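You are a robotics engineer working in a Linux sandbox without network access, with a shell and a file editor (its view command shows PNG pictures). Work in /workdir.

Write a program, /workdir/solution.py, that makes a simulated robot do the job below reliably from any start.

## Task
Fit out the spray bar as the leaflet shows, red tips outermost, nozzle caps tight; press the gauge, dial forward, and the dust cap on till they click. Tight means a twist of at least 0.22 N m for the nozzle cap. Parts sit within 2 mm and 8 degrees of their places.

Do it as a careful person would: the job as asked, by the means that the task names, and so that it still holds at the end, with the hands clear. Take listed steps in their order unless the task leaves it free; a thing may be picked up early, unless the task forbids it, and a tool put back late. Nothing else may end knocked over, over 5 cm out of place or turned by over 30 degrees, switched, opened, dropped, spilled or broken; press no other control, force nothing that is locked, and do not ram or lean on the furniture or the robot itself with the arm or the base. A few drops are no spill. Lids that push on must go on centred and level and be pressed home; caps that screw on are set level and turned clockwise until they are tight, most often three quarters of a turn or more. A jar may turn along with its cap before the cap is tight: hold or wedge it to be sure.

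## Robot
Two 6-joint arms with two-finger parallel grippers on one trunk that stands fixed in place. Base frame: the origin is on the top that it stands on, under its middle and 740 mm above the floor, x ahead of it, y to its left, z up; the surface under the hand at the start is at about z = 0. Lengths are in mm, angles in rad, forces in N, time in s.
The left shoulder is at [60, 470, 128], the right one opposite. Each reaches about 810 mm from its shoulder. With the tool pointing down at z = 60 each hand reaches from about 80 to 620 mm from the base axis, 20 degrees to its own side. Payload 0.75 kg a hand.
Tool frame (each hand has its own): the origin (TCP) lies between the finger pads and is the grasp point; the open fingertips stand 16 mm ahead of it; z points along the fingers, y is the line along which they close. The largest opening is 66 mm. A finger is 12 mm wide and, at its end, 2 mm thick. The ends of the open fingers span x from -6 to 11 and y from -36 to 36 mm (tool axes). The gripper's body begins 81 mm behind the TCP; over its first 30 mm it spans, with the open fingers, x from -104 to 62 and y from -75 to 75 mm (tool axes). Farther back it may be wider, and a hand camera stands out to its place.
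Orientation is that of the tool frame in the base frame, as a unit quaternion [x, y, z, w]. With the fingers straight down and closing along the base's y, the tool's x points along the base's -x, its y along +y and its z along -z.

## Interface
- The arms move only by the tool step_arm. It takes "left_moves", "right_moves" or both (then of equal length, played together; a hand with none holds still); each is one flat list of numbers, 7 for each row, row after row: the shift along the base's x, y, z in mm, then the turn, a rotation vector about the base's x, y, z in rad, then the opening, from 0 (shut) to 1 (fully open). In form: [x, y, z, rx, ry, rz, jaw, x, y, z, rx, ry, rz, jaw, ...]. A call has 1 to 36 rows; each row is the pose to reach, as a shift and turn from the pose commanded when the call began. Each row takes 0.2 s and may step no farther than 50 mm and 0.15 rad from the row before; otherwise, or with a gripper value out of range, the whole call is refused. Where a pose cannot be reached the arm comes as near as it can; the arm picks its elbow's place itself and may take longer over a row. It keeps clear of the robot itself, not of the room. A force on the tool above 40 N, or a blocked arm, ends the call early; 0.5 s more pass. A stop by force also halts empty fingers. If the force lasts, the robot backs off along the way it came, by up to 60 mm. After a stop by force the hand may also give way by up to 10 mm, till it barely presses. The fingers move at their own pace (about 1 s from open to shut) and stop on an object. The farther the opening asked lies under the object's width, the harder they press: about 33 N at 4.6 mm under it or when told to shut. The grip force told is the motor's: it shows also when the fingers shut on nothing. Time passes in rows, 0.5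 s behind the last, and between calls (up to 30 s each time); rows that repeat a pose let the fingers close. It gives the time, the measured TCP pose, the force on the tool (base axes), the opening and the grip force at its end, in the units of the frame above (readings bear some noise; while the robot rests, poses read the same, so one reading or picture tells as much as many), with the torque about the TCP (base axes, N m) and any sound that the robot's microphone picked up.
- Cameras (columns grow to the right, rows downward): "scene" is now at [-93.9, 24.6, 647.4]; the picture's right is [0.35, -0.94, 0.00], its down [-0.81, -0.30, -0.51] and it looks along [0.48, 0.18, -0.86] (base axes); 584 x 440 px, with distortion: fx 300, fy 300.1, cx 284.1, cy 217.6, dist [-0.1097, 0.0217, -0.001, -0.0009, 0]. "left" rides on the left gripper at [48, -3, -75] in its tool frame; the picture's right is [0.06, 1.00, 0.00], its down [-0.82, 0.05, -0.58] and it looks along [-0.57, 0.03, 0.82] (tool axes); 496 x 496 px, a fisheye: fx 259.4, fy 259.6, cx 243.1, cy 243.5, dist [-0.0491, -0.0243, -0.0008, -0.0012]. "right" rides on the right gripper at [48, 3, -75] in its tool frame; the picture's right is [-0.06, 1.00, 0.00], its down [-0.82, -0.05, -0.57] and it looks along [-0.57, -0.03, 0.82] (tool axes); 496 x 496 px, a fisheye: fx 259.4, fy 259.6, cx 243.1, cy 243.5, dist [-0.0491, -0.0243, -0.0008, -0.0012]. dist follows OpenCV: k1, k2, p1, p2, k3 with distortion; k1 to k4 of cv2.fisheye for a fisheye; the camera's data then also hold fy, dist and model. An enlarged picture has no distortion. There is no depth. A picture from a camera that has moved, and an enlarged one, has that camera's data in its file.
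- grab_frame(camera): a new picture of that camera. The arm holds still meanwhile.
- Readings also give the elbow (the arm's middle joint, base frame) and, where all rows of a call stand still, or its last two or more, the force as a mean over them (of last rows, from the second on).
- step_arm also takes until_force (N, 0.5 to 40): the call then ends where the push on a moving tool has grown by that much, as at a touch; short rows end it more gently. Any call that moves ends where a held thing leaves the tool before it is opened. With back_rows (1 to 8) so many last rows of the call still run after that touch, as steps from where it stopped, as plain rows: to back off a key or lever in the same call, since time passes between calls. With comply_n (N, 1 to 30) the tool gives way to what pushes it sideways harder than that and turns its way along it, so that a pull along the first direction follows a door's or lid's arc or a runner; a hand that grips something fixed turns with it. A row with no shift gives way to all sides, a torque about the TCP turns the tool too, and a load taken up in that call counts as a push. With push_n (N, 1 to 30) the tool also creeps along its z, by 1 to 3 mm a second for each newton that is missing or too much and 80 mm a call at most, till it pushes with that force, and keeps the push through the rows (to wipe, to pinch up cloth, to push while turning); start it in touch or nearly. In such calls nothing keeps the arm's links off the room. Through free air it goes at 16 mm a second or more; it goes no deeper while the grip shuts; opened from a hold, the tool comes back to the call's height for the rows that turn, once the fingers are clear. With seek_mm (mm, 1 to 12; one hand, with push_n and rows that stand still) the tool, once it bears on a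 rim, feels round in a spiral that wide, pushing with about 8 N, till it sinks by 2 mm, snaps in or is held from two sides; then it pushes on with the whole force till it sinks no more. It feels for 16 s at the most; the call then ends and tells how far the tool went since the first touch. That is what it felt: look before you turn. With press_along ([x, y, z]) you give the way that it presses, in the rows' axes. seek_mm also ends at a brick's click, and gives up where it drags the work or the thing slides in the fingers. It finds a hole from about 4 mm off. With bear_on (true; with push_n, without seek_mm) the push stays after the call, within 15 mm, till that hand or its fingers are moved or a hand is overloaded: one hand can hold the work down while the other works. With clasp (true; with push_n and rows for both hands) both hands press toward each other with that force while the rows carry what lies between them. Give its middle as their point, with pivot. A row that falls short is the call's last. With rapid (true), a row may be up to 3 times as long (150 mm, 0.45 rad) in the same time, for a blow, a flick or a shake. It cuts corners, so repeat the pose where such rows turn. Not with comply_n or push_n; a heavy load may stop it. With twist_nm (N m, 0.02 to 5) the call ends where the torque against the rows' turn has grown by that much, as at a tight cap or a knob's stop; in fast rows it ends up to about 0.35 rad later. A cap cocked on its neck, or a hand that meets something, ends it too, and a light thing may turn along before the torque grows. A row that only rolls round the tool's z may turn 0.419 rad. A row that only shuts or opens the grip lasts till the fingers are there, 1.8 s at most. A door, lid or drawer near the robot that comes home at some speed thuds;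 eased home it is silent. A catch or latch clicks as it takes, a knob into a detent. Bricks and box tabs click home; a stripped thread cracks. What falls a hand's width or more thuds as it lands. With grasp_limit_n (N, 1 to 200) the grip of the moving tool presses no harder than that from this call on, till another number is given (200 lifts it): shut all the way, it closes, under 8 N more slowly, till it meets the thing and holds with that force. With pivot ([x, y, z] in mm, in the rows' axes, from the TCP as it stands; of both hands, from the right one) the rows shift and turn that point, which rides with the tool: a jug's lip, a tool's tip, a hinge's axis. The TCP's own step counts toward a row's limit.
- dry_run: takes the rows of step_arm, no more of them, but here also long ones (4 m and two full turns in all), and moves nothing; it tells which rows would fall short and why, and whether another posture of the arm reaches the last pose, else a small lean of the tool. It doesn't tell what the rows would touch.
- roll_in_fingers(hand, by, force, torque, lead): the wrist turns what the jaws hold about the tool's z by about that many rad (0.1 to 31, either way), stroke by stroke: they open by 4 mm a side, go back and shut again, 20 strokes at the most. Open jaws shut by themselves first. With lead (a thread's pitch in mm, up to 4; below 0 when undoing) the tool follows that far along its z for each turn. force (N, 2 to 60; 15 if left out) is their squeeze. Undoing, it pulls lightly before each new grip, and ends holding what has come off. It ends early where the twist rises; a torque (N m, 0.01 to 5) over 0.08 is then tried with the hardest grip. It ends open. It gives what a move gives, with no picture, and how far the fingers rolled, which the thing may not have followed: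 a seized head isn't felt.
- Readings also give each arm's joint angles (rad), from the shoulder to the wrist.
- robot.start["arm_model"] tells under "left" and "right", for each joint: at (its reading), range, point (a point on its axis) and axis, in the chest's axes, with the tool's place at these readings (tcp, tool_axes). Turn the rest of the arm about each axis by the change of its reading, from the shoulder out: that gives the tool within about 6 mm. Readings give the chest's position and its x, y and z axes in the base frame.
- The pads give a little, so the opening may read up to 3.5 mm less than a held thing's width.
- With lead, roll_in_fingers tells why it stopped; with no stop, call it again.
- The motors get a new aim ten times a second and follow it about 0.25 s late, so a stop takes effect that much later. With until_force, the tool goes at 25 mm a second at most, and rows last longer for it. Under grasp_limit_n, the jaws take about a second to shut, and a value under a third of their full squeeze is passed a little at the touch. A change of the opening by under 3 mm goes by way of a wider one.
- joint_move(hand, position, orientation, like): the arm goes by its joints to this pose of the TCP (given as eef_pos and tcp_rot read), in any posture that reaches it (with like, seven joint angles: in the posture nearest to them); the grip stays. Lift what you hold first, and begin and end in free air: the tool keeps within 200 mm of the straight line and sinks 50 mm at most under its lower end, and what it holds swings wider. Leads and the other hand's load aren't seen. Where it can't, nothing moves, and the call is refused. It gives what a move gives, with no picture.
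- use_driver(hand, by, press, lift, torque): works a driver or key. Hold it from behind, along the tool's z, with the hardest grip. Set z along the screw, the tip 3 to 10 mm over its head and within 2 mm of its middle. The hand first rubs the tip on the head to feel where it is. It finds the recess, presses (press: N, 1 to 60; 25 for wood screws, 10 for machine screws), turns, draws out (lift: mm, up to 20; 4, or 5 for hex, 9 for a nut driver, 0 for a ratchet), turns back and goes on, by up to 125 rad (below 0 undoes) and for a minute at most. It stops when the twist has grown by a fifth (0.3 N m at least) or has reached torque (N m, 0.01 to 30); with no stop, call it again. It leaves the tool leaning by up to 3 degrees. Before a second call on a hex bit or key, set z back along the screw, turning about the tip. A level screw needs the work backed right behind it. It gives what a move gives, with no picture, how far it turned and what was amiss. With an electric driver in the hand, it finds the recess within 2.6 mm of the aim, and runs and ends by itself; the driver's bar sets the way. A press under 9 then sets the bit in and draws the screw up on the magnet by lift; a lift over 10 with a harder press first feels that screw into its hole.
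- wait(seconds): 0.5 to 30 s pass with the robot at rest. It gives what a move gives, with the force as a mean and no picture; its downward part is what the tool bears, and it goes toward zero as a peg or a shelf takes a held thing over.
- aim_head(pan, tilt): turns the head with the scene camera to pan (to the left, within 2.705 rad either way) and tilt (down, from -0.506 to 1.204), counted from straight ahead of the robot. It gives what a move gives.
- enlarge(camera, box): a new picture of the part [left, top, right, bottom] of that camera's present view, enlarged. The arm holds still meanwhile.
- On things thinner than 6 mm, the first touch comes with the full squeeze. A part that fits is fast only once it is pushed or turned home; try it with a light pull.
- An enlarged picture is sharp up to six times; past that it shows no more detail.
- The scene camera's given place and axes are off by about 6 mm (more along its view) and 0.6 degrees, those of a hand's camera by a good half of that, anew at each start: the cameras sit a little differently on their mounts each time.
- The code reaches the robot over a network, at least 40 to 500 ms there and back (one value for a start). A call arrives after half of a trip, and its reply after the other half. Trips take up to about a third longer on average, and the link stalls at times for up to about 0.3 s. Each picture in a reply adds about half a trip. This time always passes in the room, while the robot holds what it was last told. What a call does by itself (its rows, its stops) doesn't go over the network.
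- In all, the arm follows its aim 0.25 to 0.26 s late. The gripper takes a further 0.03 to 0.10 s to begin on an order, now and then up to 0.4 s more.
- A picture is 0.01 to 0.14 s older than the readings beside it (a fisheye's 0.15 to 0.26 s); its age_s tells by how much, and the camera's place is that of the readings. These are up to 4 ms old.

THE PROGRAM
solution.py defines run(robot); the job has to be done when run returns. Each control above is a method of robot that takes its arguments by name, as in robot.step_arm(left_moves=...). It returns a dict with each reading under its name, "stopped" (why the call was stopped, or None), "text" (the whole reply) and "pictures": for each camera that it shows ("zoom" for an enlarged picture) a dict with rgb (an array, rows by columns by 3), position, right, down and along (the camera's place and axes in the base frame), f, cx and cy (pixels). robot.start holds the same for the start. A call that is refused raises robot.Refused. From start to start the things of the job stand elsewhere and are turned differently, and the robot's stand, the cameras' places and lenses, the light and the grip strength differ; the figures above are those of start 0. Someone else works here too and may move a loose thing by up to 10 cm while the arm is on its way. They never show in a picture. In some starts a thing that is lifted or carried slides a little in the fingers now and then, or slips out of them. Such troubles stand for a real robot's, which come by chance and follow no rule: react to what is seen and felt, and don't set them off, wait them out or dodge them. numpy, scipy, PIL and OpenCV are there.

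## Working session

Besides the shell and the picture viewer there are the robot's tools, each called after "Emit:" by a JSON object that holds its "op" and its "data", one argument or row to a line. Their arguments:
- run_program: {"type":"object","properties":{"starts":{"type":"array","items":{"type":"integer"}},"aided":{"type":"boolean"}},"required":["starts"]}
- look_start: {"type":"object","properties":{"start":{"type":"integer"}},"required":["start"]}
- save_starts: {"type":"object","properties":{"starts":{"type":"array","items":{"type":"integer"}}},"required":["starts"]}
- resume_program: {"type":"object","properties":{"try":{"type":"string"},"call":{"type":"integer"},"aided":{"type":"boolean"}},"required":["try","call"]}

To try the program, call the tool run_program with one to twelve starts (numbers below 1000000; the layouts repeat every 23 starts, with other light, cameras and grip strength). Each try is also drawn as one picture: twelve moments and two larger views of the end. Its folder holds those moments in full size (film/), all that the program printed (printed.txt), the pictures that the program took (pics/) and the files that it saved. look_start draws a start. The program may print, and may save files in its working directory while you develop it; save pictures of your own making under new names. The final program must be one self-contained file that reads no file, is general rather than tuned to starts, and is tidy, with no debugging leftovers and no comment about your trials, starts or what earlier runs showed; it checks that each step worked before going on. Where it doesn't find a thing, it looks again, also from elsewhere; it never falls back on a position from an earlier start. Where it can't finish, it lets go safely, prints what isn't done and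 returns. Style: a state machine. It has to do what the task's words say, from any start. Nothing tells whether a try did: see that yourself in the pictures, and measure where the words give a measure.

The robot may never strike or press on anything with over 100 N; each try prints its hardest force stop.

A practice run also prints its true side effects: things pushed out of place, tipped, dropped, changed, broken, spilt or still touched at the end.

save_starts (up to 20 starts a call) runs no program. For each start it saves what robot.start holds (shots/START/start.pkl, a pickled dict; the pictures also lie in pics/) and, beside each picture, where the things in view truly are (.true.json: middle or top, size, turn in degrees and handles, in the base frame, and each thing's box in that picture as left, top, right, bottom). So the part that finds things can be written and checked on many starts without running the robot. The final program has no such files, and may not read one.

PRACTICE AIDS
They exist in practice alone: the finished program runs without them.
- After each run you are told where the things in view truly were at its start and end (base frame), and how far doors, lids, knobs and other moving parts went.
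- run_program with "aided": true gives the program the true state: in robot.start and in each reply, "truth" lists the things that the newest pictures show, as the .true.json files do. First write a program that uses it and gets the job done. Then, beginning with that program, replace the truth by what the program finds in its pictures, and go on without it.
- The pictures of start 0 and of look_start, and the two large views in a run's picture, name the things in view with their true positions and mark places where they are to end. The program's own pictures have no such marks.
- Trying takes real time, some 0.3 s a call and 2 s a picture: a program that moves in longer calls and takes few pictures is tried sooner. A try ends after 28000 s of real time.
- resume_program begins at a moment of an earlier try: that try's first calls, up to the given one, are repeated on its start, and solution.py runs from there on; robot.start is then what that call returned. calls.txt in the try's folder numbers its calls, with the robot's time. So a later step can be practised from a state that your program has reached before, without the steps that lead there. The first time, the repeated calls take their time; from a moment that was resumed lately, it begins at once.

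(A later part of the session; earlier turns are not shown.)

```bash
cd /workdir && cat src/a_vision.py
```

```text
"""Fit out the spray bar: strainers and tips, nozzle caps, gauge and dust cap.

Things are located by fitting their outlines in enlarged pictures.  Every grasp and every
insertion is aimed by measuring the part and its place in one picture of the hand's camera.
Lengths are in mm and angles in rad; z = 0 is the table.
"""
from dataclasses import dataclass, field
from functools import cached_property
from itertools import combinations

import cv2
import numpy as np
from scipy.spatial import ConvexHull, cKDTree
from scipy.spatial.transform import Rotation

UP = np.array([0.0, 0.0, 1.0])
EYE = np.eye(3)


# ---------------------------------------------------------------- geometry

def unit(v):
    return v / np.linalg.norm(v, axis=-1, keepdims=True)


def turn(rotvec):
    return Rotation.from_rotvec(rotvec).as_matrix()


def rotvec(matrix):
    return Rotation.from_matrix(matrix).as_rotvec()


def cross_matrix(v):
    return np.cross(EYE, v)


def lever(arm):
    """What a shift and turn at one point come to at a point `arm` away from it."""
    return np.block([[EYE, -cross_matrix(arm)], [0 * EYE, EYE]])


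def between(a, b):
    """The shortest turn that takes direction a to direction b."""
    axis = np.cross(a, b)
    sine = np.linalg.norm(axis)
    return axis * np.arctan2(sine, a @ b) / (sine + 1e-12)


def wrap(angle, period=2 * np.pi):
    return (angle + period / 2) % period - period / 2


class Pose:
    """A frame: its axes R and its origin t."""

    def __init__(self, R=EYE, t=(0, 0, 0)):
        self.R, self.t = np.array(R, float), np.array(t, float)

    def __matmul__(self, other):
        return Pose(self.R @ other.R, self(other.t))

    def __call__(self, points):
        return np.asarray(points, float) @ self.R.T + self.t

    @property
    def inv(self):
        return Pose(self.R.T, -self.t @ self.R)

    @property
    def yaw(self):
        return np.arctan2(-self.R[0, 1], self.R[1, 1])

    @property
    def lean(self):
        return np.arccos(np.clip(self.R[2, 2], -1, 1))

    def moved(self, shift=(0, 0, 0), by=(0, 0, 0)):
        return Pose(turn(by) @ self.R, self.t + shift)

    def raised(self, height):
        return self.moved(UP * height)

    def to(self, other):
        """Shift and turn that lead from this pose to the other."""
        return np.r_[other.t - self.t, rotvec(other.R @ self.R.T)]


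def apart(a, b):
    """The level distance between two poses."""
    return np.hypot(*(a.t - b.t)[:2])


def upright(place, yaw=0.0):
    return Pose(turn(UP * yaw), place)


def downward(place, yaw=0.0):
    """The tool pointing down; at yaw 0 its camera is on the robot's side."""
    return Pose(turn(UP * yaw) @ np.diag([-1.0, 1.0, -1.0]), place)


# ---------------------------------------------------------------- shapes

class Solid:
    """A convex body of one paint, or, with `facing`, a flat patch on one."""

    def __init__(self, corners, paint, traced=True, facing=None):
        self.corners, self.paint = np.asarray(corners, float), paint
        self.traced, self.facing = traced, facing
        self.middle = self.corners.mean(0)
        self.size = np.linalg.norm(self.corners - self.middle, axis=1).max()

    @cached_property
    def planes(self):
        return np.unique(ConvexHull(self.corners).equations.round(5), axis=0)


def lathe(profile, at=(0, 0, 0), sides=48, axis=2, phase=0.0):
    """Corners of a turned body, from its (radius, height) pairs."""
    angles = np.arange(sides) * 2 * np.pi / sides + phase
    swell = 1 + (np.pi / sides) ** 2 / 3 if sides > 12 else 1
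    points = [[swell * r * np.cos(a), swell * r * np.sin(a), z] for r, z in profile for a in angles]
    return np.roll(points, axis - 2, axis=1) + at


def block(x, y, z, bevel=0.0):
    """Corners of a box, from its spans."""
    return [np.array([x[i], y[j], z[k]]) + bevel * (1 - 2 * np.array([i, j, k])) * (1 - EYE[face])
            for face in range(3 if bevel else 1) for i in (0, 1) for j in (0, 1) for k in (0, 1)]


PORTS = (108.0, 36.0, -36.0, -108.0)   # along the bar's y, from the gauge's end
GAUGE_NIPPLE, DUST_NIPPLE = 176.0, -176.0
RIM, NIPPLE_TOP = 77.0, 73.5


def bar_shape():
    solids = []
    for y in PORTS:
        solids += [Solid(lathe([(12.42, 57.5), (12.42, 75.2), (11.3, RIM)], (0, y, 0)), "brass"),
                   Solid(lathe([(16.5, 43.4), (16.5, 57.5)], (0, y, 0), 6), "brass")]
    for y, hexagon, stem, nose, bore in ((GAUGE_NIPPLE, 11.95, 5.0, 3.4, 2.22),
                                         (DUST_NIPPLE, 16.4, 9.5, 7.9, 6.7)):
        solids += [Solid(lathe([(stem, 58.3), (stem, 70.9), (nose, NIPPLE_TOP)], (0, y, 0)), "brass"),
                   Solid(lathe([(hexagon, 44.4), (hexagon, 58.3)], (0, y, 0), 6), "brass"),
                   Solid(lathe([(bore, NIPPLE_TOP)], (0, y, 0)), "grey", facing=UP)]
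    for side in (1, -1):
        y = 72 * side
        solids += [Solid(block((-21.7, 21.7), (y - 9.7, y + 9.7), (1.2, 51.4), 2.0), "green"),
                   Solid(block((-42.6, 42.6), (y - 14.5, y + 14.5), (2.7, 3.2)), "grey"),
                   Solid(lathe([(21, 198 * side), (21, 219.3 * side)], (0, 0, 31.5), 6, 1, np.pi / 2), "grey")]
    for y in np.arange(-198, 198, 66):
        solids.append(Solid(lathe([(16.65, y), (16.65, y + 66)], (0, 0, 31.5), axis=1), "grey"))
    return solids


def finger_shape(opening):
    tip = np.array([[-5, -0.1, 16], [5, -0.1, 16], [-5, 1.6, 16], [5, 1.6, 16]])
    root = np.array([[-15.6, 2.9, -14], [10.2, 2.9, -14], [-15.6, 10, -14], [10.2, 16.6, -14]])
    solids = []
    for side in (1, -1):
        for ends, traced in (((tip, root), True), ((root + 0.2 * UP, 2 * root - tip), False)):
            corners = (np.vstack(ends) + [0, opening / 2, 0]) * [1, side, 1]
            solids.append(Solid(corners, "black", traced))
    return solids


def tip_shape(paint):
    return [Solid(lathe([(9.42, 0), (9.42, 4.4)]), paint),
            Solid(lathe([(6.47, 4.4), (6.47, 14.8), (4.34, 18.45)]), paint),
            Solid(lathe([(2.37, 18.45)]), "grey", facing=UP)]


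BAR = bar_shape()
STRAINER = [Solid(lathe([(9.4, 19.7), (9.4, 21.8)]), "blue"),
            Solid(lathe([(7.1, 0), (7.1, 19.7)]), "mesh", traced=False)]
CAP = [Solid(np.r_[lathe([(17.37, 0), (17.37, 15.9)], sides=12), lathe([(15.9, 17.4)])], "black"),
       Solid(lathe([(7.4, 17.4)]), "hole", facing=UP)]
DUST_CAP = [Solid(lathe([(13.9, 0), (13.9, 16.85), (13.0, 17.7)]), "orange")]
GAUGE = [Solid(lathe([(25, -11.2), (25, 12)], (0, 0, 50), axis=0), "steel", traced=False),
         Solid(lathe([(22.45, -11.3)], (0, 0, 50), axis=0), "white", facing=-EYE[0]),
         Solid(lathe([(12.27, 0), (12.27, 17.4)]), "brass")]


# ---------------------------------------------------------------- pictures

class View:
    """A picture with its camera's lens and pose."""

    def __init__(self, picture, pose=None):
        self.rgb = np.asarray(picture["rgb"], np.float32)
        self.pose = pose or given_pose(picture)
        self.f = np.array([picture["f"], picture.get("fy", picture["f"])], float)
        self.centre = np.array([picture["cx"], picture["cy"]], float)
        self.lens, self.k = picture.get("model"), np.array(picture.get("dist", ()), float)
        self.size = np.array(self.rgb.shape[1::-1])

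    @cached_property
    def grid(self):
        return np.stack(np.meshgrid(*map(np.arange, self.size)), -1)

    def _pixels(self, local):
        x, y, z = np.moveaxis(local, -1, 0)
        k = self.k
        if self.lens == "fisheye":
            r = np.hypot(x, y) + 1e-12
            angle = np.arctan2(r, z)
            scale = angle * np.polyval([*k[::-1], 1], np.minimum(angle, 1.3) ** 2) / r
            u, v = x * scale, y * scale
        else:
            u, v = x / np.maximum(z, 1e-3), y / np.maximum(z, 1e-3)
            if self.lens == "radial":
                r2 = u * u + v * v
                scale = np.polyval([k[4], k[1], k[0], 1], r2)
                u, v = (u * scale + 2 * k[2] * u * v + k[3] * (r2 + 2 * u * u),
                        v * scale + 2 * k[3] * u * v + k[2] * (r2 + 2 * v * v))
        return np.stack([u, v], -1) * self.f + self.centre

    def project(self, points):
        return self._pixels(self.pose.inv(points))

    def sees(self, points, margin=4):
        local = self.pose.inv(points)
        pixels = self._pixels(local)
        inside = ((pixels > margin) & (pixels < self.size - 1 - margin)).all(-1)
        return inside & (unit(local)[..., 2] > 0.5)

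    def shows(self, mask, point):
        """Whether a point appears within the mask."""
        return self.sees(point) and mask[tuple(self.project(point).round().astype(int)[::-1])]

    def rays(self, pixels):
        flat = (np.asarray(pixels, float) - self.centre) / self.f
        if self.lens == "fisheye":
            r = np.linalg.norm(flat, axis=-1, keepdims=True) + 1e-12
            angle = r
            for _ in range(12):
                angle = r / np.polyval([*self.k[::-1], 1], np.minimum(angle, 1.3) ** 2)
            local = np.concatenate([flat * np.sin(angle) / r, np.cos(angle)], -1)
        else:
            local = np.concatenate([flat, np.ones_like(flat[..., :1])], -1)
            for _ in range(12 if self.lens else 0):
                local[..., :2] += (pixels - self._pixels(local)) / self.f
        return unit(local) @ self.pose.R.T

    def on_level(self, pixels, height):
        rays = self.rays(pixels)
        return self.pose.t + rays * (height - self.pose.t[2]) / np.minimum(rays[..., 2:], -1e-3)

    def box(self, point, span):
        """The part of the picture to enlarge, to see `span` mm to each side of a point."""
        half = span * self.f[0] / np.linalg.norm(point - self.pose.t)
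        half = np.clip(half * self.size / self.size[0], self.size / 12, self.size / 2 - 1)
        middle = np.clip(self.project(point), half, self.size - 1 - half)
        return np.r_[middle - half, middle + half].round().astype(int).tolist()

    def mask(self, bodies, grow=0):
        """The pixels that the bodies cover."""
        mask = np.zeros(self.rgb.shape[:2], np.uint8)
        for solids, pose in bodies:
            for solid in solids:
                corners = pose(solid.corners)
                if self.sees(corners, -40).any():
                    pixels = np.clip(self.project(corners), -3000, 3000).round().astype(np.int32)
                    cv2.fillConvexPoly(mask, cv2.convexHull(pixels), 1)
        return cv2.dilate(mask, np.ones((2 * grow + 1,) * 2, np.uint8)) > 0


def given_pose(picture):
    axes = np.column_stack([picture["right"], picture["down"], picture["along"]])
    return Pose(Rotation.from_matrix(axes).as_matrix(), picture["position"])


def likeness(rgb, paint):
    """A measure that falls by about 1 across the outline of a thing of this paint."""
    r, g, b = np.moveaxis(rgb, -1, 0)
    total = r + g + b + 20
    if paint == "black":
        return -np.log(total) / 0.8
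    if paint == "white":
        return np.log(3 * rgb.min(-1) + 20) / 0.6
    weights = {"brass": (4, 1.67, -5.67), "yellow": (2.86, 2.86, -5.72), "red": (3.33, -3.33, 0),
               "orange": (4.44, -2.22, -2.22), "blue": (-2.5, 0, 2.5), "green": (-4, 4, 0),
               "grey": (-5.5, 0, 5.5), "hole": (8.3, 0, -8.3)}[paint]
    return rgb @ np.array(weights, np.float32) / total


# ---------------------------------------------------------------- fitting outlines

def contour(solid, eye, spacing):
    """Points and tangents, `spacing` rad apart, on a solid's outline as seen from the eye."""
    sight = solid.corners - eye
    ahead = unit(solid.middle - eye)
    depth = sight @ ahead
    if depth.min() < 1 or (solid.facing is not None and ahead @ solid.facing > -0.15):
        return np.zeros((0, 3)), np.zeros((0, 3))
    across = unit(np.cross(ahead, [0.6, 0.64, 0.48]))
    flat = np.c_[sight @ across, sight @ np.cross(ahead, across)] / depth[:, None]
    hull = cv2.convexHull(1000 * flat.astype(np.float32), returnPoints=False)[:, 0]
    starts, ends = solid.corners[hull], solid.corners[np.roll(hull, -1)]
    arc = np.r_[0, np.cumsum(np.linalg.norm(unit(ends - eye) - unit(starts - eye), axis=1))]
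    at = np.arange(spacing / 2, arc[-1], spacing)
    edge = np.searchsorted(arc, at) - 1
    share = ((at - arc[edge]) / np.diff(arc)[edge])[:, None]
    return starts[edge] * (1 - share) + ends[edge] * share, unit(ends[edge] - starts[edge])


def pierce(solid, eye, rays, grow):
    """How far along each ray it enters the solid; infinite where it misses."""
    gaps = solid.planes[:, :3] @ eye + solid.planes[:, 3] - grow
    rates = rays @ solid.planes[:, :3].T + 1e-12
    entry = np.where(rates < 0, -gaps / rates, 0).max(1)
    return np.where(entry < np.where(rates > 0, -gaps / rates, 1e9).min(1), entry, np.inf)


def outline(view, solids, pose, blockers=(), step=4.0):
    """The visible outline: its points in the body's frame, pixels, outward normals and solids."""
    eye = pose.inv(view.pose.t)
    pieces = [(i, *contour(s, eye, step / view.f[0])) for i, s in enumerate(solids) if s.traced]
    owner = np.concatenate([np.full(len(p), i) for i, p, _ in pieces])
    points, tangents = (np.concatenate([piece[k] for piece in pieces]) for k in (1, 2))
    paints = np.array([s.paint if s.facing is None else "" for s in solids])[owner]
    shown = view.sees(pose(points))
    for body, (others, place) in enumerate([(solids, pose), *blockers]):
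        eye = place.inv(view.pose.t)
        sight = (place.inv @ pose)(points) - eye
        distance, rays = np.linalg.norm(sight, axis=1), unit(sight)
        for i, other in enumerate(others):
            near = shown & (np.linalg.norm(np.cross(rays, other.middle - eye), axis=1) < other.size + 1)
            if not body:
                near &= owner != i
            if other.facing is None and near.any():
                hidden = pierce(other, eye, rays[near], 0.3 if body else -0.1) < distance[near] - 0.3
                merged = np.isfinite(pierce(other, eye, rays[near], 0.3)) & (paints[near] == other.paint)
                shown[near] = ~(hidden | merged)
    points, tangents = points[shown], tangents[shown]
    pixels = view.project(pose(points))
    along = unit(view.project(pose(points + 0.1 * tangents)) - pixels)
    return points, pixels, np.c_[along[:, 1], -along[:, 0]], owner[shown]


def sample(image, pixels):
    pixels = pixels.astype(np.float32)
    return cv2.remap(image, pixels[..., 0], pixels[..., 1], cv2.INTER_LINEAR,
                     borderMode=cv2.BORDER_REPLICATE)


def find_edges(view, pixels, normals, paints, reach):
    """For each outline pixel: how far along its normal the paint ends, and how clearly."""
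    width = 2 * (max(1, round(reach / 5)) + 1)
    offsets = np.arange(-reach - 4 - width / 2, reach + 4.1 + width / 2, 0.5)
    lines = pixels[:, None] + offsets[:, None] * normals[:, None]
    sideways = (normals[:, ::-1] * [-1, 1])[:, None]
    colours = sum(sample(view.rgb, lines + side * sideways) for side in (-1, 0, 1)) / 3
    like = np.zeros(colours.shape[:2])
    for paint in set(paints):
        like[paints == paint] = likeness(colours[paints == paint], paint)
    sums = np.c_[np.zeros(len(like)), np.cumsum(like, 1)]
    at = np.flatnonzero(np.abs(offsets) <= reach)
    fall = (sums[:, at] - sums[:, at - width] - sums[:, at + width + 1] + sums[:, at + 1]) / width
    best = np.argmax(np.minimum(fall, 3) * (1 - 0.5 * (offsets[at] / reach) ** 2), 1)
    rows, around = np.arange(len(like)), np.arange(-6, 7)
    window = colours[rows[:, None], at[best][:, None] + np.arange(-7, 8)]
    contrast = window[:, -5:-1].mean(1) - window[:, 1:5].mean(1)
    profile = np.einsum("nkc,nc->nk", window, contrast)
    slope = np.maximum(profile[:, 2:] - profile[:, :-2], 0) * np.exp(-0.5 * (around / 7) ** 2)
    slope = np.maximum(slope - 0.35 * slope.max(1, keepdims=True), 0)
    return offsets[at[best]] + 0.5 * (slope @ around) / (slope.sum(1) + 1e-6), fall[rows, best]


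def rough_shift(view, solids, pose, blockers, radius):
    """The shift across the line of sight, of `radius` mm at most, that best matches the picture."""
    points, pixels, normals, owner = outline(view, solids, pose, blockers, 6.0)
    if len(points) < 8:
        return np.zeros(3)
    middle = pose(points).mean(0)
    distance = np.linalg.norm(middle - view.pose.t)
    cell = max(radius * view.f[0] / distance / 14, 0.7)
    grid = cell * np.stack(np.meshgrid(np.arange(-14, 15), np.arange(-14, 15)), -1).reshape(-1, 2)
    paints = np.array([s.paint for s in solids])[owner]
    score = np.zeros(len(grid))
    for paint in set(paints):
        image = cv2.GaussianBlur(likeness(view.rgb, paint), (0, 0), 0.6 * cell)
        spots = pixels[paints == paint][:, None] + grid
        out = (1 + cell) * normals[paints == paint][:, None]
        score += np.clip(sample(image, spots - out) - sample(image, spots + out), -0.3, 0.8).sum(0)
    shift = grid[np.argmax(score * (1 - 0.15 * (grid ** 2).sum(1) / (14 * cell) ** 2))]
    return view.pose.t + distance * view.rays(view.project(middle) + shift) - middle


@dataclass
class Match:
    pose: Pose
    share: float = 0.0          # of the visible outline, the part that was found in its place
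    count: int = 0
    information: np.ndarray = field(default_factory=lambda: np.zeros((6, 6)))


def spread(shift, lean, yaw=None):
    """A covariance of shift and turn, from standard deviations."""
    return np.diag(np.r_[np.ones(3) * shift, lean, lean, lean if yaw is None else yaw] ** 2)


def fit(views, solids, guess, prior, blockers=(), radius=0.0, reaches=(10, 5, 3)):
    """The pose at which the body's outline lies on the edges in the views."""
    pose = guess.moved(rough_shift(views[0], solids, guess, blockers, radius)) if radius else guess
    stiffness, paints = np.linalg.inv(prior), np.array([s.paint for s in solids])
    for reach in reaches:
        found = []
        for view in views:
            points, pixels, normals, owner = outline(view, solids, pose, blockers)
            if len(points):
                offsets, fall = find_edges(view, pixels, normals, paints[owner], reach)
                found.append((view, points, pixels + offsets[:, None] * normals, normals, fall))
        if not found:
            return Match(guess)
        trust = np.clip((np.concatenate([f[4] for f in found]) - 0.15) / 0.25, 0, 1)
        for round_ in range(6):
            slopes, misses = [], []
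            for view, points, edges, normals, _ in found:
                places = pose(points)
                pixels = view.project(places)
                slope = np.stack([((view.project(places + 0.01 * axis) - pixels) * normals).sum(1)
                                  for axis in EYE], 1) / 0.01
                slopes.append(np.c_[slope, np.cross(places - pose.t, slope)])
                misses.append(((edges - pixels) * normals).sum(1))
            slopes, misses = np.concatenate(slopes), np.concatenate(misses)
            scale = max(1.0, reach * 0.6 ** (round_ + 0.5))
            weights = trust / (1 + (misses / scale) ** 2) ** 2 / (2 * scale)
            information = slopes.T @ (slopes * weights[:, None])
            step = np.linalg.solve(information + stiffness,
                                   slopes.T @ (weights * misses) - stiffness @ guess.to(pose))
            pose = pose.moved(step[:3], step[3:])
    good = (trust > 0.3) & (np.abs(misses) < 1.8)
    return Match(pose, good.mean(), int(good.sum()), information)
```

```bash
cd /workdir && cat src/b_arm.py
```

```text
# ---------------------------------------------------------------- arms

JOINTS = [0, 1, 3, 4, 5, 6]
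LEAST_STEP = np.array([5, 12, 5, 0, 0, 10]) / 1000    # a joint is left alone for less than this
FULL_OPENING = 66.0
HAND_LENGTH, ARM_LENGTH = 200.0, 590.0                # wrist to TCP; shoulder to wrist, at most


class Chain:
    """An arm's nominal kinematics."""

    def __init__(self, start, hand):
        model = start["arm_model"][hand]
        chest = Pose(np.transpose(start["chest axes"]), start["chest position"])
        self.zero, self.range = np.array(model["at"])[JOINTS], np.array(model["range"])[JOINTS]
        self.points = chest(model["point"])[JOINTS]
        self.axes = unit(np.array(model["axis"])[JOINTS]) @ chest.R.T
        self.end = chest @ Pose(turn(rotvec(np.transpose(model["tool_axes"]))), model["tcp"])

    def forward(self, q):
        """The tool's pose and its Jacobian."""
        frame, points, axes = Pose(), [], []
        for point, axis, R in zip(self.points, self.axes, turn(self.axes * (q - self.zero)[:, None])):
            points.append(frame(point))
            axes.append(frame.R @ axis)
            frame = frame @ Pose(R, point - R @ point)
        tool = frame @ self.end
        return tool, np.vstack([np.cross(axes, tool.t - points).T, np.transpose(axes)])

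    def inverse(self, pose, q):
        scale = np.array([1, 1, 1, 200, 200, 200])
        for _ in range(60):
            tool, jacobian = self.forward(q)
            miss, slope = scale * tool.to(pose), scale[:, None] * jacobian
            if np.abs(miss).max() < 0.005:
                break
            step = np.linalg.solve(slope.T @ slope + 4 * np.eye(6), slope.T @ miss)
            q = np.clip(q + step * min(1, 0.3 / np.abs(step).max()), *self.range.T)
        return q


class Slipped(Exception):
    """The held part has left the fingers."""


class Arm:
    """One arm.  A Kalman filter learns from its pictures how far it truly is from its readings."""

    STEADY = np.r_[[0.03] * 6, 0.015, 0.015, 10, 10, 4, 0.008, 0.008, 0.012]   # joints, sag, base
    PASSING = np.r_[[1.2] * 3, [0.006] * 3]                                    # what changes as it moves

    def __init__(self, robot, hand):
        self.robot, self.hand = robot, hand
        self.chain = Chain(robot.start, hand)
        self.shoulder = self.chain.points[1]
        self.error, self.doubt = np.zeros(20), np.diag(np.r_[self.STEADY, self.PASSING] ** 2)
        self.slack, self.reading = np.zeros(6), None
        self.read(robot.start)
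        self.jaw, self.calibrated = self.opening, False
        self.lens = robot.start["pictures"][hand]
        self.mount = self.reading.inv @ given_pose(self.lens)
        self.home = downward(self.shoulder * [1, 0.92, 0] + [210, 0, 300])

    def read(self, reply):
        reading = Pose(Rotation.from_quat(reply[self.hand + "_tcp_rot"]).as_matrix(),
                       reply[self.hand + "_eef_pos"])
        way = reading.to(self.reading or reading)
        keep = np.r_[np.ones(14), [0.97 * np.exp(-np.linalg.norm(way / ([150] * 3 + [1] * 3)))] * 6]
        self.error = keep * self.error
        self.doubt = keep * self.doubt * keep[:, None] + np.diag((1 - keep ** 2) * np.r_[self.STEADY, self.PASSING] ** 2)
        self.q = self.chain.inverse(reading, np.array(reply[self.hand + "_joint angles"])[JOINTS])
        self.reply, self.reading, self.opening = reply, reading, reply[self.hand + "_opening"]

    # -- where the tool is

    def _basis(self, q):
        tool, jacobian = self.chain.forward(q)
        sag = jacobian[:, 1:3] * jacobian[2, 1:3] / 400
        return tool, np.c_[jacobian, sag, lever(tool.t - [250, 100, 0]), np.eye(6)]

    @property
    def tool(self):
        tool, basis = self._basis(self.q)
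        return tool.moved(*np.split(basis @ self.error, 2))

    @property
    def fingers(self):
        return finger_shape(self.opening), self.tool

    def joints_for(self, pose, q):
        for _ in range(3):
            q = self.chain.inverse(pose.moved(*np.split(-self._basis(q)[1] @ self.error, 2)), q)
        return q

    def learn(self, match, truth, tolerance):
        """Correct the tool's pose, given where a fitted body truly is; return the body's new pose."""
        before = self.tool
        effect = lever(match.pose.t - before.t) @ self._basis(self.q)[1]
        noise = np.linalg.inv(match.information + np.linalg.inv(spread(100, 1))) + tolerance
        gain = self.doubt @ effect.T @ np.linalg.inv(effect @ self.doubt @ effect.T + noise)
        self.error = self.error + gain @ match.pose.to(truth)
        self.doubt = self.doubt - gain @ effect @ self.doubt
        return self.tool @ before.inv @ match.pose

    def look(self, at=None, span=0.0):
        """The whole picture, or the part within `span` mm of a point, enlarged."""
        camera = self.tool @ self.mount
        if at is None:
            return View(self.robot.grab_frame(camera=self.hand)["pictures"][self.hand], camera)
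        box = View(self.lens, camera).box(at, span)
        return View(self.robot.enlarge(camera=self.hand, box=box)["pictures"]["zoom"], camera)

    def past_fingers(self, view):
        """The pixels of a whole picture that the fingers cannot hide."""
        rays = view.rays(view.grid)
        local = rays @ self.tool.R
        return (rays @ view.pose.R[:, 2] > 0.6) & (local[..., 0] > -0.42 * local[..., 2]) & (rays[..., 2] < -0.7)

    # -- what it can reach

    def bearing(self, place):
        return np.arctan2(*(place - self.shoulder)[1::-1])

    def twist(self, pose):
        return wrap(pose.yaw - self.bearing(pose.t))

    def stretch(self, pose):
        return np.linalg.norm(pose([0, 0, -HAND_LENGTH]) - self.shoulder) / ARM_LENGTH

    def eased(self, pose):
        """The pose, leant back toward the shoulder as far as the arm's length asks."""
        axis = unit(np.cross(pose.t - self.shoulder, UP))
        for _ in range(20):
            if self.stretch(pose) < 0.975:
                break
            pose = pose.moved(by=0.04 * axis)
        return pose

    # -- moving

    def _play(self, q):
        """How far behind its aim friction keeps each joint."""
        reach = np.linalg.norm((self.chain.forward(q)[0].t - self.shoulder)[:2])
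        return np.array([1.5, max(13, 0.047 * reach), 7, 1.5, 3.5, 1.5]) / 1000

    def _follow(self, legs, **options):
        """Play straight legs, each given as its joint aim and its pace (1 is the fastest)."""
        poses = [self.chain.forward(self.q + self.slack)[0]]
        for aim, pace in legs:
            start = poses[-1]
            way = start.to(self.chain.forward(aim)[0])
            count = int(max(np.linalg.norm(way[:3]) / 45, np.linalg.norm(way[3:]) / 0.14) / pace) + 1
            poses += [start.moved(*np.split(way * (i + 1) / count, 2)) for i in range(count)]
        for first in range(0, len(poses) - 1, 20):
            rows = [[*poses[first].to(pose), self.jaw / FULL_OPENING] for pose in poses[first + 1:first + 21]]
            self.read(self.robot.step_arm(**{self.hand + "_moves": np.ravel(rows).tolist()}, **options))
            if self.reply["stopped"]:
                break
        play = self._play(self.q)
        self.slack = np.clip(legs[-1][0] - self.q, -play, play)

    def move(self, *poses, pace=0.3, lead=0.0, **options):
        """Go straight through poses.  Where a joint's step is too small to take, the others make up
        for it, so that the point `lead` mm ahead of the TCP still gets to its place."""
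        q, slack, legs = self.q, self.slack, []
        for pose in poses:
            goal = self.joints_for(pose, q)
            still = np.abs(goal - q) < LEAST_STEP
            slope = np.diag([1, 1, 1, 20, 20, 20]) @ lever(lead * pose.R[:, 2]) @ self.chain.forward(goal)[1]
            goal[~still] += np.linalg.pinv(slope[:, ~still]) @ slope[:, still] @ (goal - q)[still]
            goal[still] = q[still]
            slack = np.where(np.abs(goal - q) > 0.001, np.sign(goal - q) * self._play(goal), slack)
            slack[1] *= not still[1]
            if not legs and np.abs(goal - q).max() > 0.02:
                legs.append((q + slack, 1))
            legs.append((goal + slack, pace))
            q = goal
        self._follow(legs + legs[-1:], **options)

    def trim(self, pose, across=0.6, along=2.0, lead=0.0):
        """Move till the point `lead` mm ahead of the TCP rests this near its place."""
        for _ in range(8):
            miss = pose([0, 0, lead]) - self.tool([0, 0, lead])
            if np.hypot(*miss[:2]) < across and abs(miss[2]) < along and np.linalg.norm(self.tool.to(pose)[3:]) < 0.03:
                return True
            self.move(pose, lead=lead)
        return False

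    def travel(self, pose, height):
        """Rise to `height` at least, and cross over to the pose, or to `height` above it."""
        start = self.tool
        poses = [self.eased(start.raised(height - start.t[2]))] if start.t[2] < height - 12 else []
        start, end = (Pose(p.R, [*p.t[:2], max(p.t[2], height)]) for p in (start, pose))
        swing = UP * (self.bearing(end.t) + self.twist(end) - self.bearing(start.t) - self.twist(start))
        way = start.to(end.moved(by=-swing))
        count = int(np.linalg.norm(way[:3]) / 180 + abs(swing[2]) / 1.1) + 1
        for share in np.arange(1, count + 1) / count:
            poses.append(self.eased(start.moved(*np.split(way * share, 2)).moved(by=swing * share)))
        self.move(*poses, pace=1.0)

    def grip(self, opening, **options):
        self.jaw = opening
        self._follow([(self.q + self.slack, 1)], **options)
```

```bash
cd /workdir && cat src/c_bench.py && cat dev/e4.py dev/logger.py dev/build.sh dev/util.py
```

```text
# ---------------------------------------------------------------- parts

@dataclass(eq=False)
class Kind:
    name: str
    shape: list
    paint: str
    area: tuple         # least and most that it shows of its paint, mm^2
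    height: float
    radius: float
    grip: float         # height of the pads on it
    width: float        # between the pads
    rest: float = 0.0   # height of its foot where it is stocked
    yaws: tuple = (0,)  # from which a fit of its outline has to start

    def grasp(self, yaw, lean):
        """The tool's pose in the part's frame; it leans toward its camera's side."""
        R = turn(UP * yaw) @ turn([0, -lean, 0]) @ downward(UP).R
        return Pose(R, UP * (self.grip + 5 * abs(np.sin(lean))) - 12 * R[:, 2])


BLUE_STRAINER = Kind("strainer", STRAINER, "blue", (60, 600), 21.8, 9.4, 21.3, 18.8, rest=5.0)
RED_TIP = Kind("red tip", tip_shape("red"), "red", (90, 520), 18.45, 9.4, 11.0, 12.9)
YELLOW_TIP = Kind("yellow tip", tip_shape("yellow"), "yellow", (70, 520), 18.45, 9.4, 11.0, 12.9)
NOZZLE_CAP = Kind("nozzle cap", CAP, "black", (260, 1800), 17.4, 17.4, 8.0, 34.0, yaws=(0, 0.17, 0.35))
PRESSURE_GAUGE = Kind("gauge", GAUGE, "steel", (500, 3600), 75.0, 27.0, 46.0, 50.0, yaws=np.arange(14) * 0.45)
ORANGE_CAP = Kind("dust cap", DUST_CAP, "orange", (250, 1300), 17.7, 13.9, 8.0, 27.8)
KINDS = [BLUE_STRAINER, RED_TIP, YELLOW_TIP, NOZZLE_CAP, PRESSURE_GAUGE, ORANGE_CAP]


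@dataclass(eq=False)
class Part:
    kind: Kind
    pose: Pose

    @property
    def middle(self):
        return self.pose(UP * self.kind.height / 2)

    @property
    def body(self):
        return self.kind.shape, self.pose


# ---------------------------------------------------------------- the bench

# log(green / red) and log(blue / green) of each paint, against those of the table's wood
HUES = {"wood": (0, 0), "rack": (-0.2, -0.36), "red": (-0.95, -0.05), "orange": (-0.61, -0.8),
        "yellow": (-0.07, -1.0), "blue": (0.55, 1.0), "steel": (0.2, 0.34)}
WORK_AREA = np.array([[-20, -530], [620, 640]])


def find_bar(view):
    """The bar's pose, from its two green clamps; None if it is not in the view."""
    green = (likeness(view.rgb, "green") > 0.35).astype(np.uint8)
    _, _, stats, centres = cv2.connectedComponentsWithStats(green)
    for a, b in combinations(view.on_level(centres[1 + np.argsort(-stats[1:, 4])[:4]], 38), 2):
        if abs(np.linalg.norm(a - b) - 144) < 18:
            guess = upright((a + b) / 2 - 38 * UP, wrap(np.arctan2(b[0] - a[0], a[1] - b[1]), np.pi))
            match = fit([view], BAR, guess, spread(8, 0.012, 0.05), radius=20, reaches=(4, 3, 2))
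            if match.share > 0.5:
                return match.pose
    return None


def paint_map(view, table):
    """The name of the paint at each pixel, and its brightness against the table's."""
    logs = np.log(cv2.GaussianBlur(view.rgb, (0, 0), 0.5) + 3)
    logs -= np.median(logs[table], 0)
    hues = np.diff(logs, axis=-1)[:, :, None] - np.array(list(HUES.values()))
    paints = np.array(list(HUES))[np.argmin((hues ** 2).sum(-1), -1)]
    paints[(logs.max(-1) < -0.45) & (logs[..., 0] < -0.85) & np.isin(paints, ["wood", "steel"])] = "black"
    return paints, logs[..., 1]


def blobs(mask):
    """The mask's connected parts, the largest first."""
    _, labels, stats, _ = cv2.connectedComponentsWithStats(mask.astype(np.uint8))
    return [labels == i for i in 1 + np.argsort(-stats[1:, 4]) if stats[i, 4] > 5]


def morph(mask, operation, radius):
    disc = cv2.getStructuringElement(cv2.MORPH_ELLIPSE, (2 * radius + 1,) * 2)
    return cv2.morphologyEx(mask.astype(np.uint8), operation, disc) > 0


def blob_place(view, paints, blob, kind):
    """Where a part of this kind stands, if the blob has its size and lies on the table."""
    pixels, level = view.grid[blob], kind.rest + kind.grip
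    middle = pixels.mean(0)
    place = view.on_level(middle, level)
    scale = np.linalg.norm(place - view.pose.t) * np.linalg.norm(view.rays(middle + 0.707) - view.rays(middle))
    around = paints[morph(blob, cv2.MORPH_DILATE, int(5 / scale) + 2) & ~blob]
    sized = kind.area[0] < len(pixels) * scale ** 2 < kind.area[1]
    compact = np.linalg.eigvalsh(np.cov(pixels.T))[1] < 0.3 * len(pixels)
    on_table = np.isin(around, ["wood", "rack"]).mean() > 0.2
    return place - kind.grip * UP if sized and compact and on_table else None


def hand_points(opening):
    """Points all over the gripper, in the tool's frame."""
    points = [[x, side * min(y, 75), 16 - back] for back in (0, 8, 18, 30, 42, 55, 70, 85) for side in (1, -1)
              for x in (-5 - 0.35 * back, 5 + 0.17 * back) for y in (opening / 2, opening / 2 + 2 + back / 2)]
    points += [[x, y, -81] for x in np.linspace(-104, 62, 7) for y in np.linspace(-75, 75, 6)]
    return np.r_[points, lathe([(18, -60)], (48, 0, 0), 6), lathe([(60, -160), (60, -230)], sides=10)]


class Bench:
    """What is known of the table: the bar, the loose parts, and what the hands must keep clear of."""

    def __init__(self, robot, shoulders):
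        self.robot, self.shoulders = robot, shoulders
        self.bar, self.loose, self.fitted = None, [], []
        self.leaflet, self.rack = np.array([[0, 0, 1000.0]]), np.zeros((0, 2))

    @property
    def bodies(self):
        return [(BAR, self.bar)] + [part.body for part in self.fitted]

    def survey(self, pan, tilt):
        """Take stock with the scene camera; False if it does not see the bar."""
        self.robot.aim_head(pan=pan, tilt=tilt)
        view = View(self.robot.grab_frame(camera="scene")["pictures"]["scene"])
        seen = find_bar(view)
        if seen is None:
            return False
        zoom = View(self.robot.enlarge(camera="scene", box=view.box(seen(40 * UP), 260))["pictures"]["zoom"])
        seen = fit([zoom], BAR, seen, spread(8, 0.012, 0.05), reaches=(6, 4, 3)).pose
        self.bar = self.bar or upright(seen.t * [1, 1, 0], seen.yaw)
        view.pose = self.bar @ seen.inv @ view.pose
        self._find_furniture(view)
        self.update(view, np.ones(view.rgb.shape[:2], bool))
        return True

    def _table(self, view):
        """Where each pixel meets the table, and which of them show the work area."""
        places = view.on_level(view.grid, 0)[..., :2]
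        table = ((places > WORK_AREA[0]) & (places < WORK_AREA[1])).all(-1)
        return places, table & (np.linalg.norm(places, axis=-1) > 52) & ~view.mask(self.bodies, 1)

    def _find_furniture(self, view):
        places, table = self._table(view)
        paints, light = paint_map(view, table)
        white = morph(morph((paints == "steel") & (light > 0), cv2.MORPH_CLOSE, 4), cv2.MORPH_OPEN, 16)
        sheets = [blob for blob in blobs(white) if (blob & table).sum() > 50]
        if sheets:
            sheet = morph(sheets[0], cv2.MORPH_DILATE, 1) & (np.linalg.norm(places, axis=-1) < 2500)
            self.leaflet = ConvexHull(places[sheet]).equations
        racks = blobs(table & (paints == "rack"))
        if racks:
            self.rack = np.unique((view.on_level(view.grid[racks[0]], 10)[:, :2] / 8).round(), axis=0) * 8

    def _before_leaflet(self, places):
        return (places[..., :2] @ self.leaflet[:, :2].T + self.leaflet[:, 2]).max(-1)

    def update(self, view, unhidden):
        """Replace the loose parts that lie in a view by those that it shows."""
        places, table = self._table(view)
        table &= unhidden
        paints = np.where(table, paint_map(view, table)[0], "")
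        steel = paints == "steel"
        paints[self._before_leaflet(places) < 4] = ""
        found = []
        for kind in KINDS:
            for blob in blobs(paints == kind.paint):
                place = blob_place(view, paints, blob, kind)
                if place is None:
                    continue
                under_dial = kind is YELLOW_TIP and view.shows(steel, place + 45 * UP)
                part = Part(PRESSURE_GAUGE if under_dial else kind, upright(place))
                if all(apart(part.pose, other.pose) > part.kind.radius + other.kind.radius - 4 for other in found):
                    found.append(part)
        seen = morph(table, cv2.MORPH_ERODE, 4)
        self.loose = found + [old for old in self.loose if not view.shows(seen, old.middle)
                              and all(apart(old.pose, new.pose) > 30 for new in found)]

    def clearance(self, points, without=None):
        """How far the points keep from everything on the table, also on their way down."""
        posts = [[*self.bar([0, y, 0])[:2], 20, 52] for y in np.linspace(-205, 205, 28)]
        posts += [[*self.bar([0, y, 0])[:2], 17, RIM] for y in (*PORTS, GAUGE_NIPPLE, DUST_NIPPLE)]
        posts += [[*self.bar([x, y, 0])[:2], r, top] for y in (72, -72)
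                  for x, r, top in ((0, 25, 52), (28, 19, 6), (-28, 19, 6))]
        posts += [[*place, 6, 14] for place in self.rack] + [[0, 0, 50, 20], [-5, 0, 32, 700]]
        posts += [[*place[:2], r, top] for place in self.shoulders for r, top in ((108, 20), (60, 190))]
        posts += [[*part.middle[:2], part.kind.radius, part.middle[2] + part.kind.height / 2]
                  for part in self.loose + self.fitted if part is not without]
        posts = np.array(posts)
        gaps = np.maximum(np.linalg.norm(points[..., None, :2] - posts[:, :2], axis=-1) - posts[:, 2],
                          points[..., None, 2] - posts[:, 3] + 3)
        return np.minimum(gaps.min(-1), 0.88 * self._before_leaflet(points) + 0.42 * points[..., 2]).min(-1)
def find_bar(view):
    _, _, stats, centres = cv2.connectedComponentsWithStats((likeness(view.rgb, "green") > 0.35).astype(np.uint8))
    for a, b in combinations(view.on_level(centres[1 + np.argsort(-stats[1:, 4])[:4]], 38), 2):
        if abs(np.linalg.norm(a - b) - 144) < 18:
            guess = upright((a + b) / 2 - 38 * UP, wrap(np.arctan2(b[0] - a[0], a[1] - b[1]), np.pi))
            match = fit([view], BAR, guess, spread(8, 0.012, 0.05), radius=20, reaches=(4, 3, 2))
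            if match.share > 0.5:
                return match.pose

def run(robot):
    f=open('dev.txt','w')
    arms=[Arm(robot,h) for h in ('left','right')]
    for a in arms: a.jaw=40; a.travel(a.home,300)
    robot.aim_head(pan=0.15,tilt=0.95)
    r=robot.grab_frame(camera='scene'); view=View(r['pictures']['scene']); truth=r['truth']
    bar=find_bar(view)
    z=View(robot.enlarge(camera='scene',box=view.box(bar.t+40*UP,260))['pictures']['zoom'])
    m=fit([z],BAR,bar,spread(8,.012,.05),reaches=(6,4,3)); print('bar',bar.t,m.pose.t,m.pose.yaw,m.pose.lean,m.share,file=f)
    bar=upright(m.pose.t*[1,1,0],m.pose.yaw)
    for c in ([300,380,0],[200,120,0],[280,-200,0]): robot.enlarge(camera='scene',box=view.box(np.array(c,float),270))
    for a,y in zip(arms,(100,-150)):
        a.travel(downward(bar([0,y,175]),bar.yaw),175)
        v=a.look(a.tool([0,0,6]),40)
        m=fit([v],*a.fingers,spread(4,.006),radius=6,reaches=(12,6,3))
        print(a.hand,'fingers',(a.tool.inv@m.pose).t,rotvec((a.tool.inv@m.pose).R),m.share,m.count,a.opening,file=f)
        a.mount=m.pose.inv@v.pose
        v=a.look(); m=fit([v],BAR,bar,spread(20,.07),[a.fingers],radius=40,reaches=(14,8,5,3))
        print('bar1',m.pose.to(bar)[:3],np.degrees(m.pose.to(bar)[3:]),m.share,file=f); a.learn(m,bar,spread(1,.01))
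        v=a.look(bar([0,y,50]),110); m=fit([v],BAR,bar,spread(4,.02),[a.fingers])
        print('bar2',m.pose.to(bar)[:3],np.degrees(m.pose.to(bar)[3:]),m.share,file=f); a.learn(m,bar,spread(.3,.003))
        names=['strainer','red','gauge','dust'] if y>0 else ['yellow','nozzle']
        for n in names:
            c=[t for t in truth if n in t['name'] and 'rack' not in t['name']]
            if not c: print('no',n,file=f); continue
            t=min(c,key=lambda t:np.linalg.norm(np.array(t['centre'])-a.shoulder)); p=np.array(t['centre'],float)
            a.travel(downward(p,a.bearing(p)),150); print(n,p,a.tool.t,a.reply['stopped'],file=f)
            a.look(); a.look(p,45)
        a.travel(a.home,150)
    f.close()


# ---- dev only
import pickle as _pickle
np.set_printoptions(precision=2, suppress=True, linewidth=200)
class _Log:
    def __init__(s, robot):
        s._r, s.start, s.Refused, s.log = robot, robot.start, robot.Refused, [('start', {}, robot.start)]
    def __getattr__(s, name):
        def call(**kw):
            try: r = getattr(s._r, name)(**kw)
            except s.Refused as e:
                s.log.append((name, kw, str(e))); raise
            s.log.append((name, kw, r)); return r
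        return call
_run = run
def run(robot):
    g = _Log(robot)
    try: _run(g)
    finally: _pickle.dump(g.log, open('log.pkl', 'wb'))
#!/bin/bash
# usage: build.sh [extra.py ...]   -> solution.py with dev logger
cd /workdir
python3 - "$@" <<'P'
import sys,glob
parts=[open(f).read() for f in sorted(glob.glob('src/*.py'))]+[open(f).read() for f in sys.argv[1:]]
s='\n\n'.join(parts)+open('dev/logger.py').read()
compile(s,'solution.py','exec')
open('solution.py','w').write(s)
P
import sys,os,json,glob,pickle,time
import numpy as np,cv2
from PIL import Image
np.set_printoptions(precision=2,suppress=True,linewidth=200)
def source(): return '\n\n'.join(open(f).read() for f in sorted(glob.glob('/workdir/src/*.py')))
exec(compile(source(),'src','exec'),globals())
def loadpic(path):
    p=json.load(open(path[:-4]+'.json')); p['rgb']=np.array(Image.open(path).convert('RGB')); return p
def draw(view,bodies,scale=1.0,blockers=()):
    im=cv2.resize(view.rgb,None,fx=scale,fy=scale,interpolation=cv2.INTER_AREA if scale<1 else cv2.INTER_CUBIC).clip(0,255).astype(np.uint8)
    for solids,pose in bodies:
        for p in outline(view,solids,pose,blockers,3./scale)[1]:
            q=((p+.5)*scale).astype(int); im[q[1],q[0]]=(255,0,255); im[q[1],min(q[0]+1,im.shape[1]-1)]=(0,255,255)
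    return im
def tile(ims,cols,out='/tmp/m.png'):
    h=max(i.shape[0] for i in ims);w=max(i.shape[1] for i in ims);rows=(len(ims)+cols-1)//cols
    W=np.zeros((h*rows,w*cols,3),np.uint8)
    for k,i in enumerate(ims): W[(k//cols)*h:(k//cols)*h+i.shape[0],(k%cols)*w:(k%cols)*w+i.shape[1]]=i
    cv2.imwrite(out,W[...,::-1])
```

```bash
cd /workdir && cat dev/an19.py dev/an17.py && ls runs/010_start0 shots/10 && cat shots/10/pics/*scene.true.json | head -60
```

```text
from util import *
from an17 import truth
NAME={'strainer':'blue str','red tip':'red','yellow tip':'yellow','nozzle cap':'nozzle','gauge':'pressure','dust cap':'orange'}
def compare(parts,T,tag,near=None):
    T=[t for t in T if t['name'] not in('leaflet','strainer rack')]; used=set();errs=[];msg=''
    for p in parts:
        c=[(np.linalg.norm(p.middle[:2]-t['centre'][:2]),i) for i,t in enumerate(T) if t['name'].startswith(NAME[p.kind.name])]
        if not c or min(c)[0]>45 or min(c)[1] in used: msg+=' FALSE %s %s'%(p.kind.name,p.middle.round())
        else: used.add(min(c)[1]); errs.append(p.middle[:2]-T[min(c)[1]]['centre'][:2])
    for i,t in enumerate(T):
        if i not in used and (near is None or near(t)): msg+=' MISS %s %s'%(t['name'],t['centre'])
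    e=np.array(errs).reshape(-1,2)
    print(tag,len(used),'max dev %.0f'%(np.linalg.norm(e-np.median(e,0),axis=1).max() if len(e) else 0),msg)
class Fake:
    def __init__(s,pic): s.pic=pic
    def aim_head(s,**k): pass
    def grab_frame(s,**k): return {'pictures':{'scene':s.pic}}
    def enlarge(s,**k): return {'pictures':{'zoom':s.pic}}
SH=[np.array([60,470,128.]),np.array([60,-470,128.])]
if __name__=='__main__':
  for s in [*range(18),19]:
    st=pickle.load(open(f'../shots/{s}/start.pkl','rb')); b=Bench(Fake(st['pictures']['scene']),SH); t=time.time(); ok=b.survey(0,0)
    T=truth(s); l=[x for x in T if x['name']=='leaflet'][0]; Lf=upright([*l['centre'][:2],0],np.radians(l['yaw']+90))
    compare(b.loose,T,'%d %s leaf %s rack %d %.1fs'%(s,ok,b._before_leaflet(Lf([[-96.5,y,0] for y in(-150,0,150)])).round(),len(b.rack),time.time()-t))
  for d in sorted(glob.glob('../runs/010*')):
    L=pickle.load(open(d+'/log.pkl','rb')); r=[r for n,k,r in L if n=='grab_frame'][0]
    b=Bench(Fake(r['pictures']['scene']),SH); b.survey(0,0);T=r['truth']
    l=[x for x in T if x['name']=='leaflet'][0]; Lf=upright([*l['centre'][:2],0],np.radians(l['yaw']+90))
    compare(b.loose,T,d[8:]+' leaf %s'%b._before_leaflet(Lf([[-96.5,y,0] for y in(-150,0,150)])).round())
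from util import *
def truth(s):
    T={}
    for f in glob.glob(f'/workdir/shots/{s}/pics/*.true.json'):
        d=json.load(open(f)); d=d if isinstance(d,list) else d.get('things',d.get('truth'))
        for t in d: T[(t['name'],tuple(t['centre']))]=t
    return list(T.values())
if __name__=='__main__':
  for s in range(20):
    T=truth(s); g=[t for t in T if 'gauge' in t['name']]; l=[t for t in T if t['name']=='leaflet'];dc=[t for t in T if 'dust' in t['name']]
    if not g or not l: print(s,'missing',len(T)); continue
    g,l=g[0],l[0]
    Lf=upright([*l['centre'][:2],0],np.radians(l['yaw']+90))
    tool=downward([*g['centre'][:2],58],np.radians(g['yaw']+90))
    pts=np.array([[-104,y,-81] for y in (-75,0,75)]+[[-16,y,-14] for y in(-50,50)]+[[-28,y,-50] for y in(-65,65)])
    p=Lf.inv(tool(pts)); gap=(-96.5+p[:,2]*143/265-p[:,0])*.88
    P=np.array([t['centre'] for t in T if t['name'] not in('leaflet','strainer rack')]);names=[t['name'] for t in T if t['name'] not in('leaflet','strainer rack')]
    D=np.linalg.norm(P[:,None,:2]-P[:,:2],axis=2)+1e3*np.eye(len(P))
    for i,n in enumerate(names):
        if 'strainer' in n:
            for j,m in enumerate(names):
                if 'strainer' in m: D[i,j]=999
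    by=55 if s==15 else 150
    B=np.hypot(P[:,0]-300,np.maximum(abs(P[:,1]-by)-219,0))
    print(s,len(T),'gauge',Lf.inv(g['centre'])[:2],'gap',gap.round(),'dust',Lf.inv(dc[0]['centre'])[:2] if dc else None,'minpair %.0f'%D.min(),'bar',[(names[i][:8],round(B[i])) for i in np.argsort(B)[:2]])
runs/010_start0:
calls.txt
dev.txt
film
film.png
log.pkl
pics
printed.txt
solution.py

shots/10:
pics
start.pkl
{"time_s": 0.0, "things": [{"name": "blue strainer", "centre": [175.0, 259.0, 16.0], "size": [19.0, 19.0, 22.0], "yaw": -109.0, "tilt": 0, "foot_top_z": [5.0, 27.0], "box": [187, 256, 196, 265]}, {"name": "blue strainer", "centre": [158.0, 212.0, 16.0], "size": [19.0, 19.0, 22.0], "yaw": -109.0, "tilt": 0, "foot_top_z": [5.0, 27.0], "box": [204, 265, 213, 273]}, {"name": "blue strainer", "centre": [142.0, 165.0, 16.0], "size": [19.0, 19.0, 22.0], "yaw": -109.0, "tilt": 0, "foot_top_z": [5.0, 27.0], "box": [223, 273, 232, 282]}, {"name": "blue strainer", "centre": [125.0, 118.0, 16.0], "size": [19.0, 19.0, 22.0], "yaw": -109.0, "tilt": 0, "foot_top_z": [5.0, 27.0], "box": [243, 282, 251, 292]}, {"name": "red cone tip", "centre": [251.0, 152.0, 10.0], "size": [19.0, 19.0, 19.0], "yaw": -76.0, "tilt": 0, "foot_top_z": [0.0, 19.0], "box": [239, 235, 246, 244]}, {"name": "yellow cone tip", "centre": [101.0, 11.0, 10.0], "size": [19.0, 19.0, 19.0], "yaw": -111.0, "tilt": 0, "foot_top_z": [0.0, 19.0], "box": [290, 300, 298, 310]}, {"name": "yellow cone tip", "centre": [305.0, -157.0, 10.0], "size": [19.0, 19.0, 19.0], "yaw": -88.0, "tilt": 0, "foot_top_z": [0.0, 19.0], "box": [362, 227, 371, 236]}, {"name": "red cone tip", "centre": [177.0, -16.0, 10.0], "size": [19.0, 19.0, 19.0], "yaw": -52.0, "tilt": 0, "foot_top_z": [0.0, 19.0], "box": [304, 270, 312, 278]}, {"name": "nozzle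 cap", "centre": [194.0, -183.0, 9.0], "size": [35.0, 33.0, 18.0], "yaw": -64.0, "tilt": 0, "foot_top_z": [0.0, 18.0], "box": [372, 264, 388, 281]}, {"name": "nozzle cap", "centre": [258.0, -121.0, 9.0], "size": [35.0, 33.0, 18.0], "yaw": -63.0, "tilt": 0, "foot_top_z": [0.0, 18.0], "box": [346, 239, 361, 254]}, {"name": "nozzle cap", "centre": [435.0, -167.0, 9.0], "size": [35.0, 33.0, 18.0], "yaw": -122.0, "tilt": 0, "foot_top_z": [0.0, 18.0], "box": [361, 185, 375, 197]}, {"name": "nozzle cap", "centre": [302.0, -222.0, 9.0], "size": [35.0, 33.0, 18.0], "yaw": -83.0, "tilt": 0, "foot_top_z": [0.0, 18.0], "box": [385, 227, 400, 241]}, {"name": "pressure gauge", "centre": [268.0, 474.0, 38.0], "size": [50.0, 25.0, 75.0], "yaw": -105.0, "tilt": 0, "foot_top_z": [0.0, 75.0], "box": [108, 204, 131, 228]}, {"name": "orange dust cap", "centre": [322.0, 456.0, 9.0], "size": [28.0, 27.0, 18.0], "yaw": -63.0, "tilt": 0, "foot_top_z": [0.0, 19.0], "box": [133, 200, 146, 213]}, {"name": "leaflet", "centre": [519.0, 373.0, 133.0], "size": [420.0, 193.0, 265.0], "yaw": -101.0, "tilt": 0, "foot_top_z": [0.0, 265.0], "box": [104, 59, 263, 198]}, {"name": "strainer rack", "centre": [150.0, 188.0, 7.0], "size": [190.0, 36.0, 14.0], "yaw": -109.0, "tilt": 0, "foot_top_z": [0.0, 14.0], "box": [182, 253, 259, 301]}]}
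```

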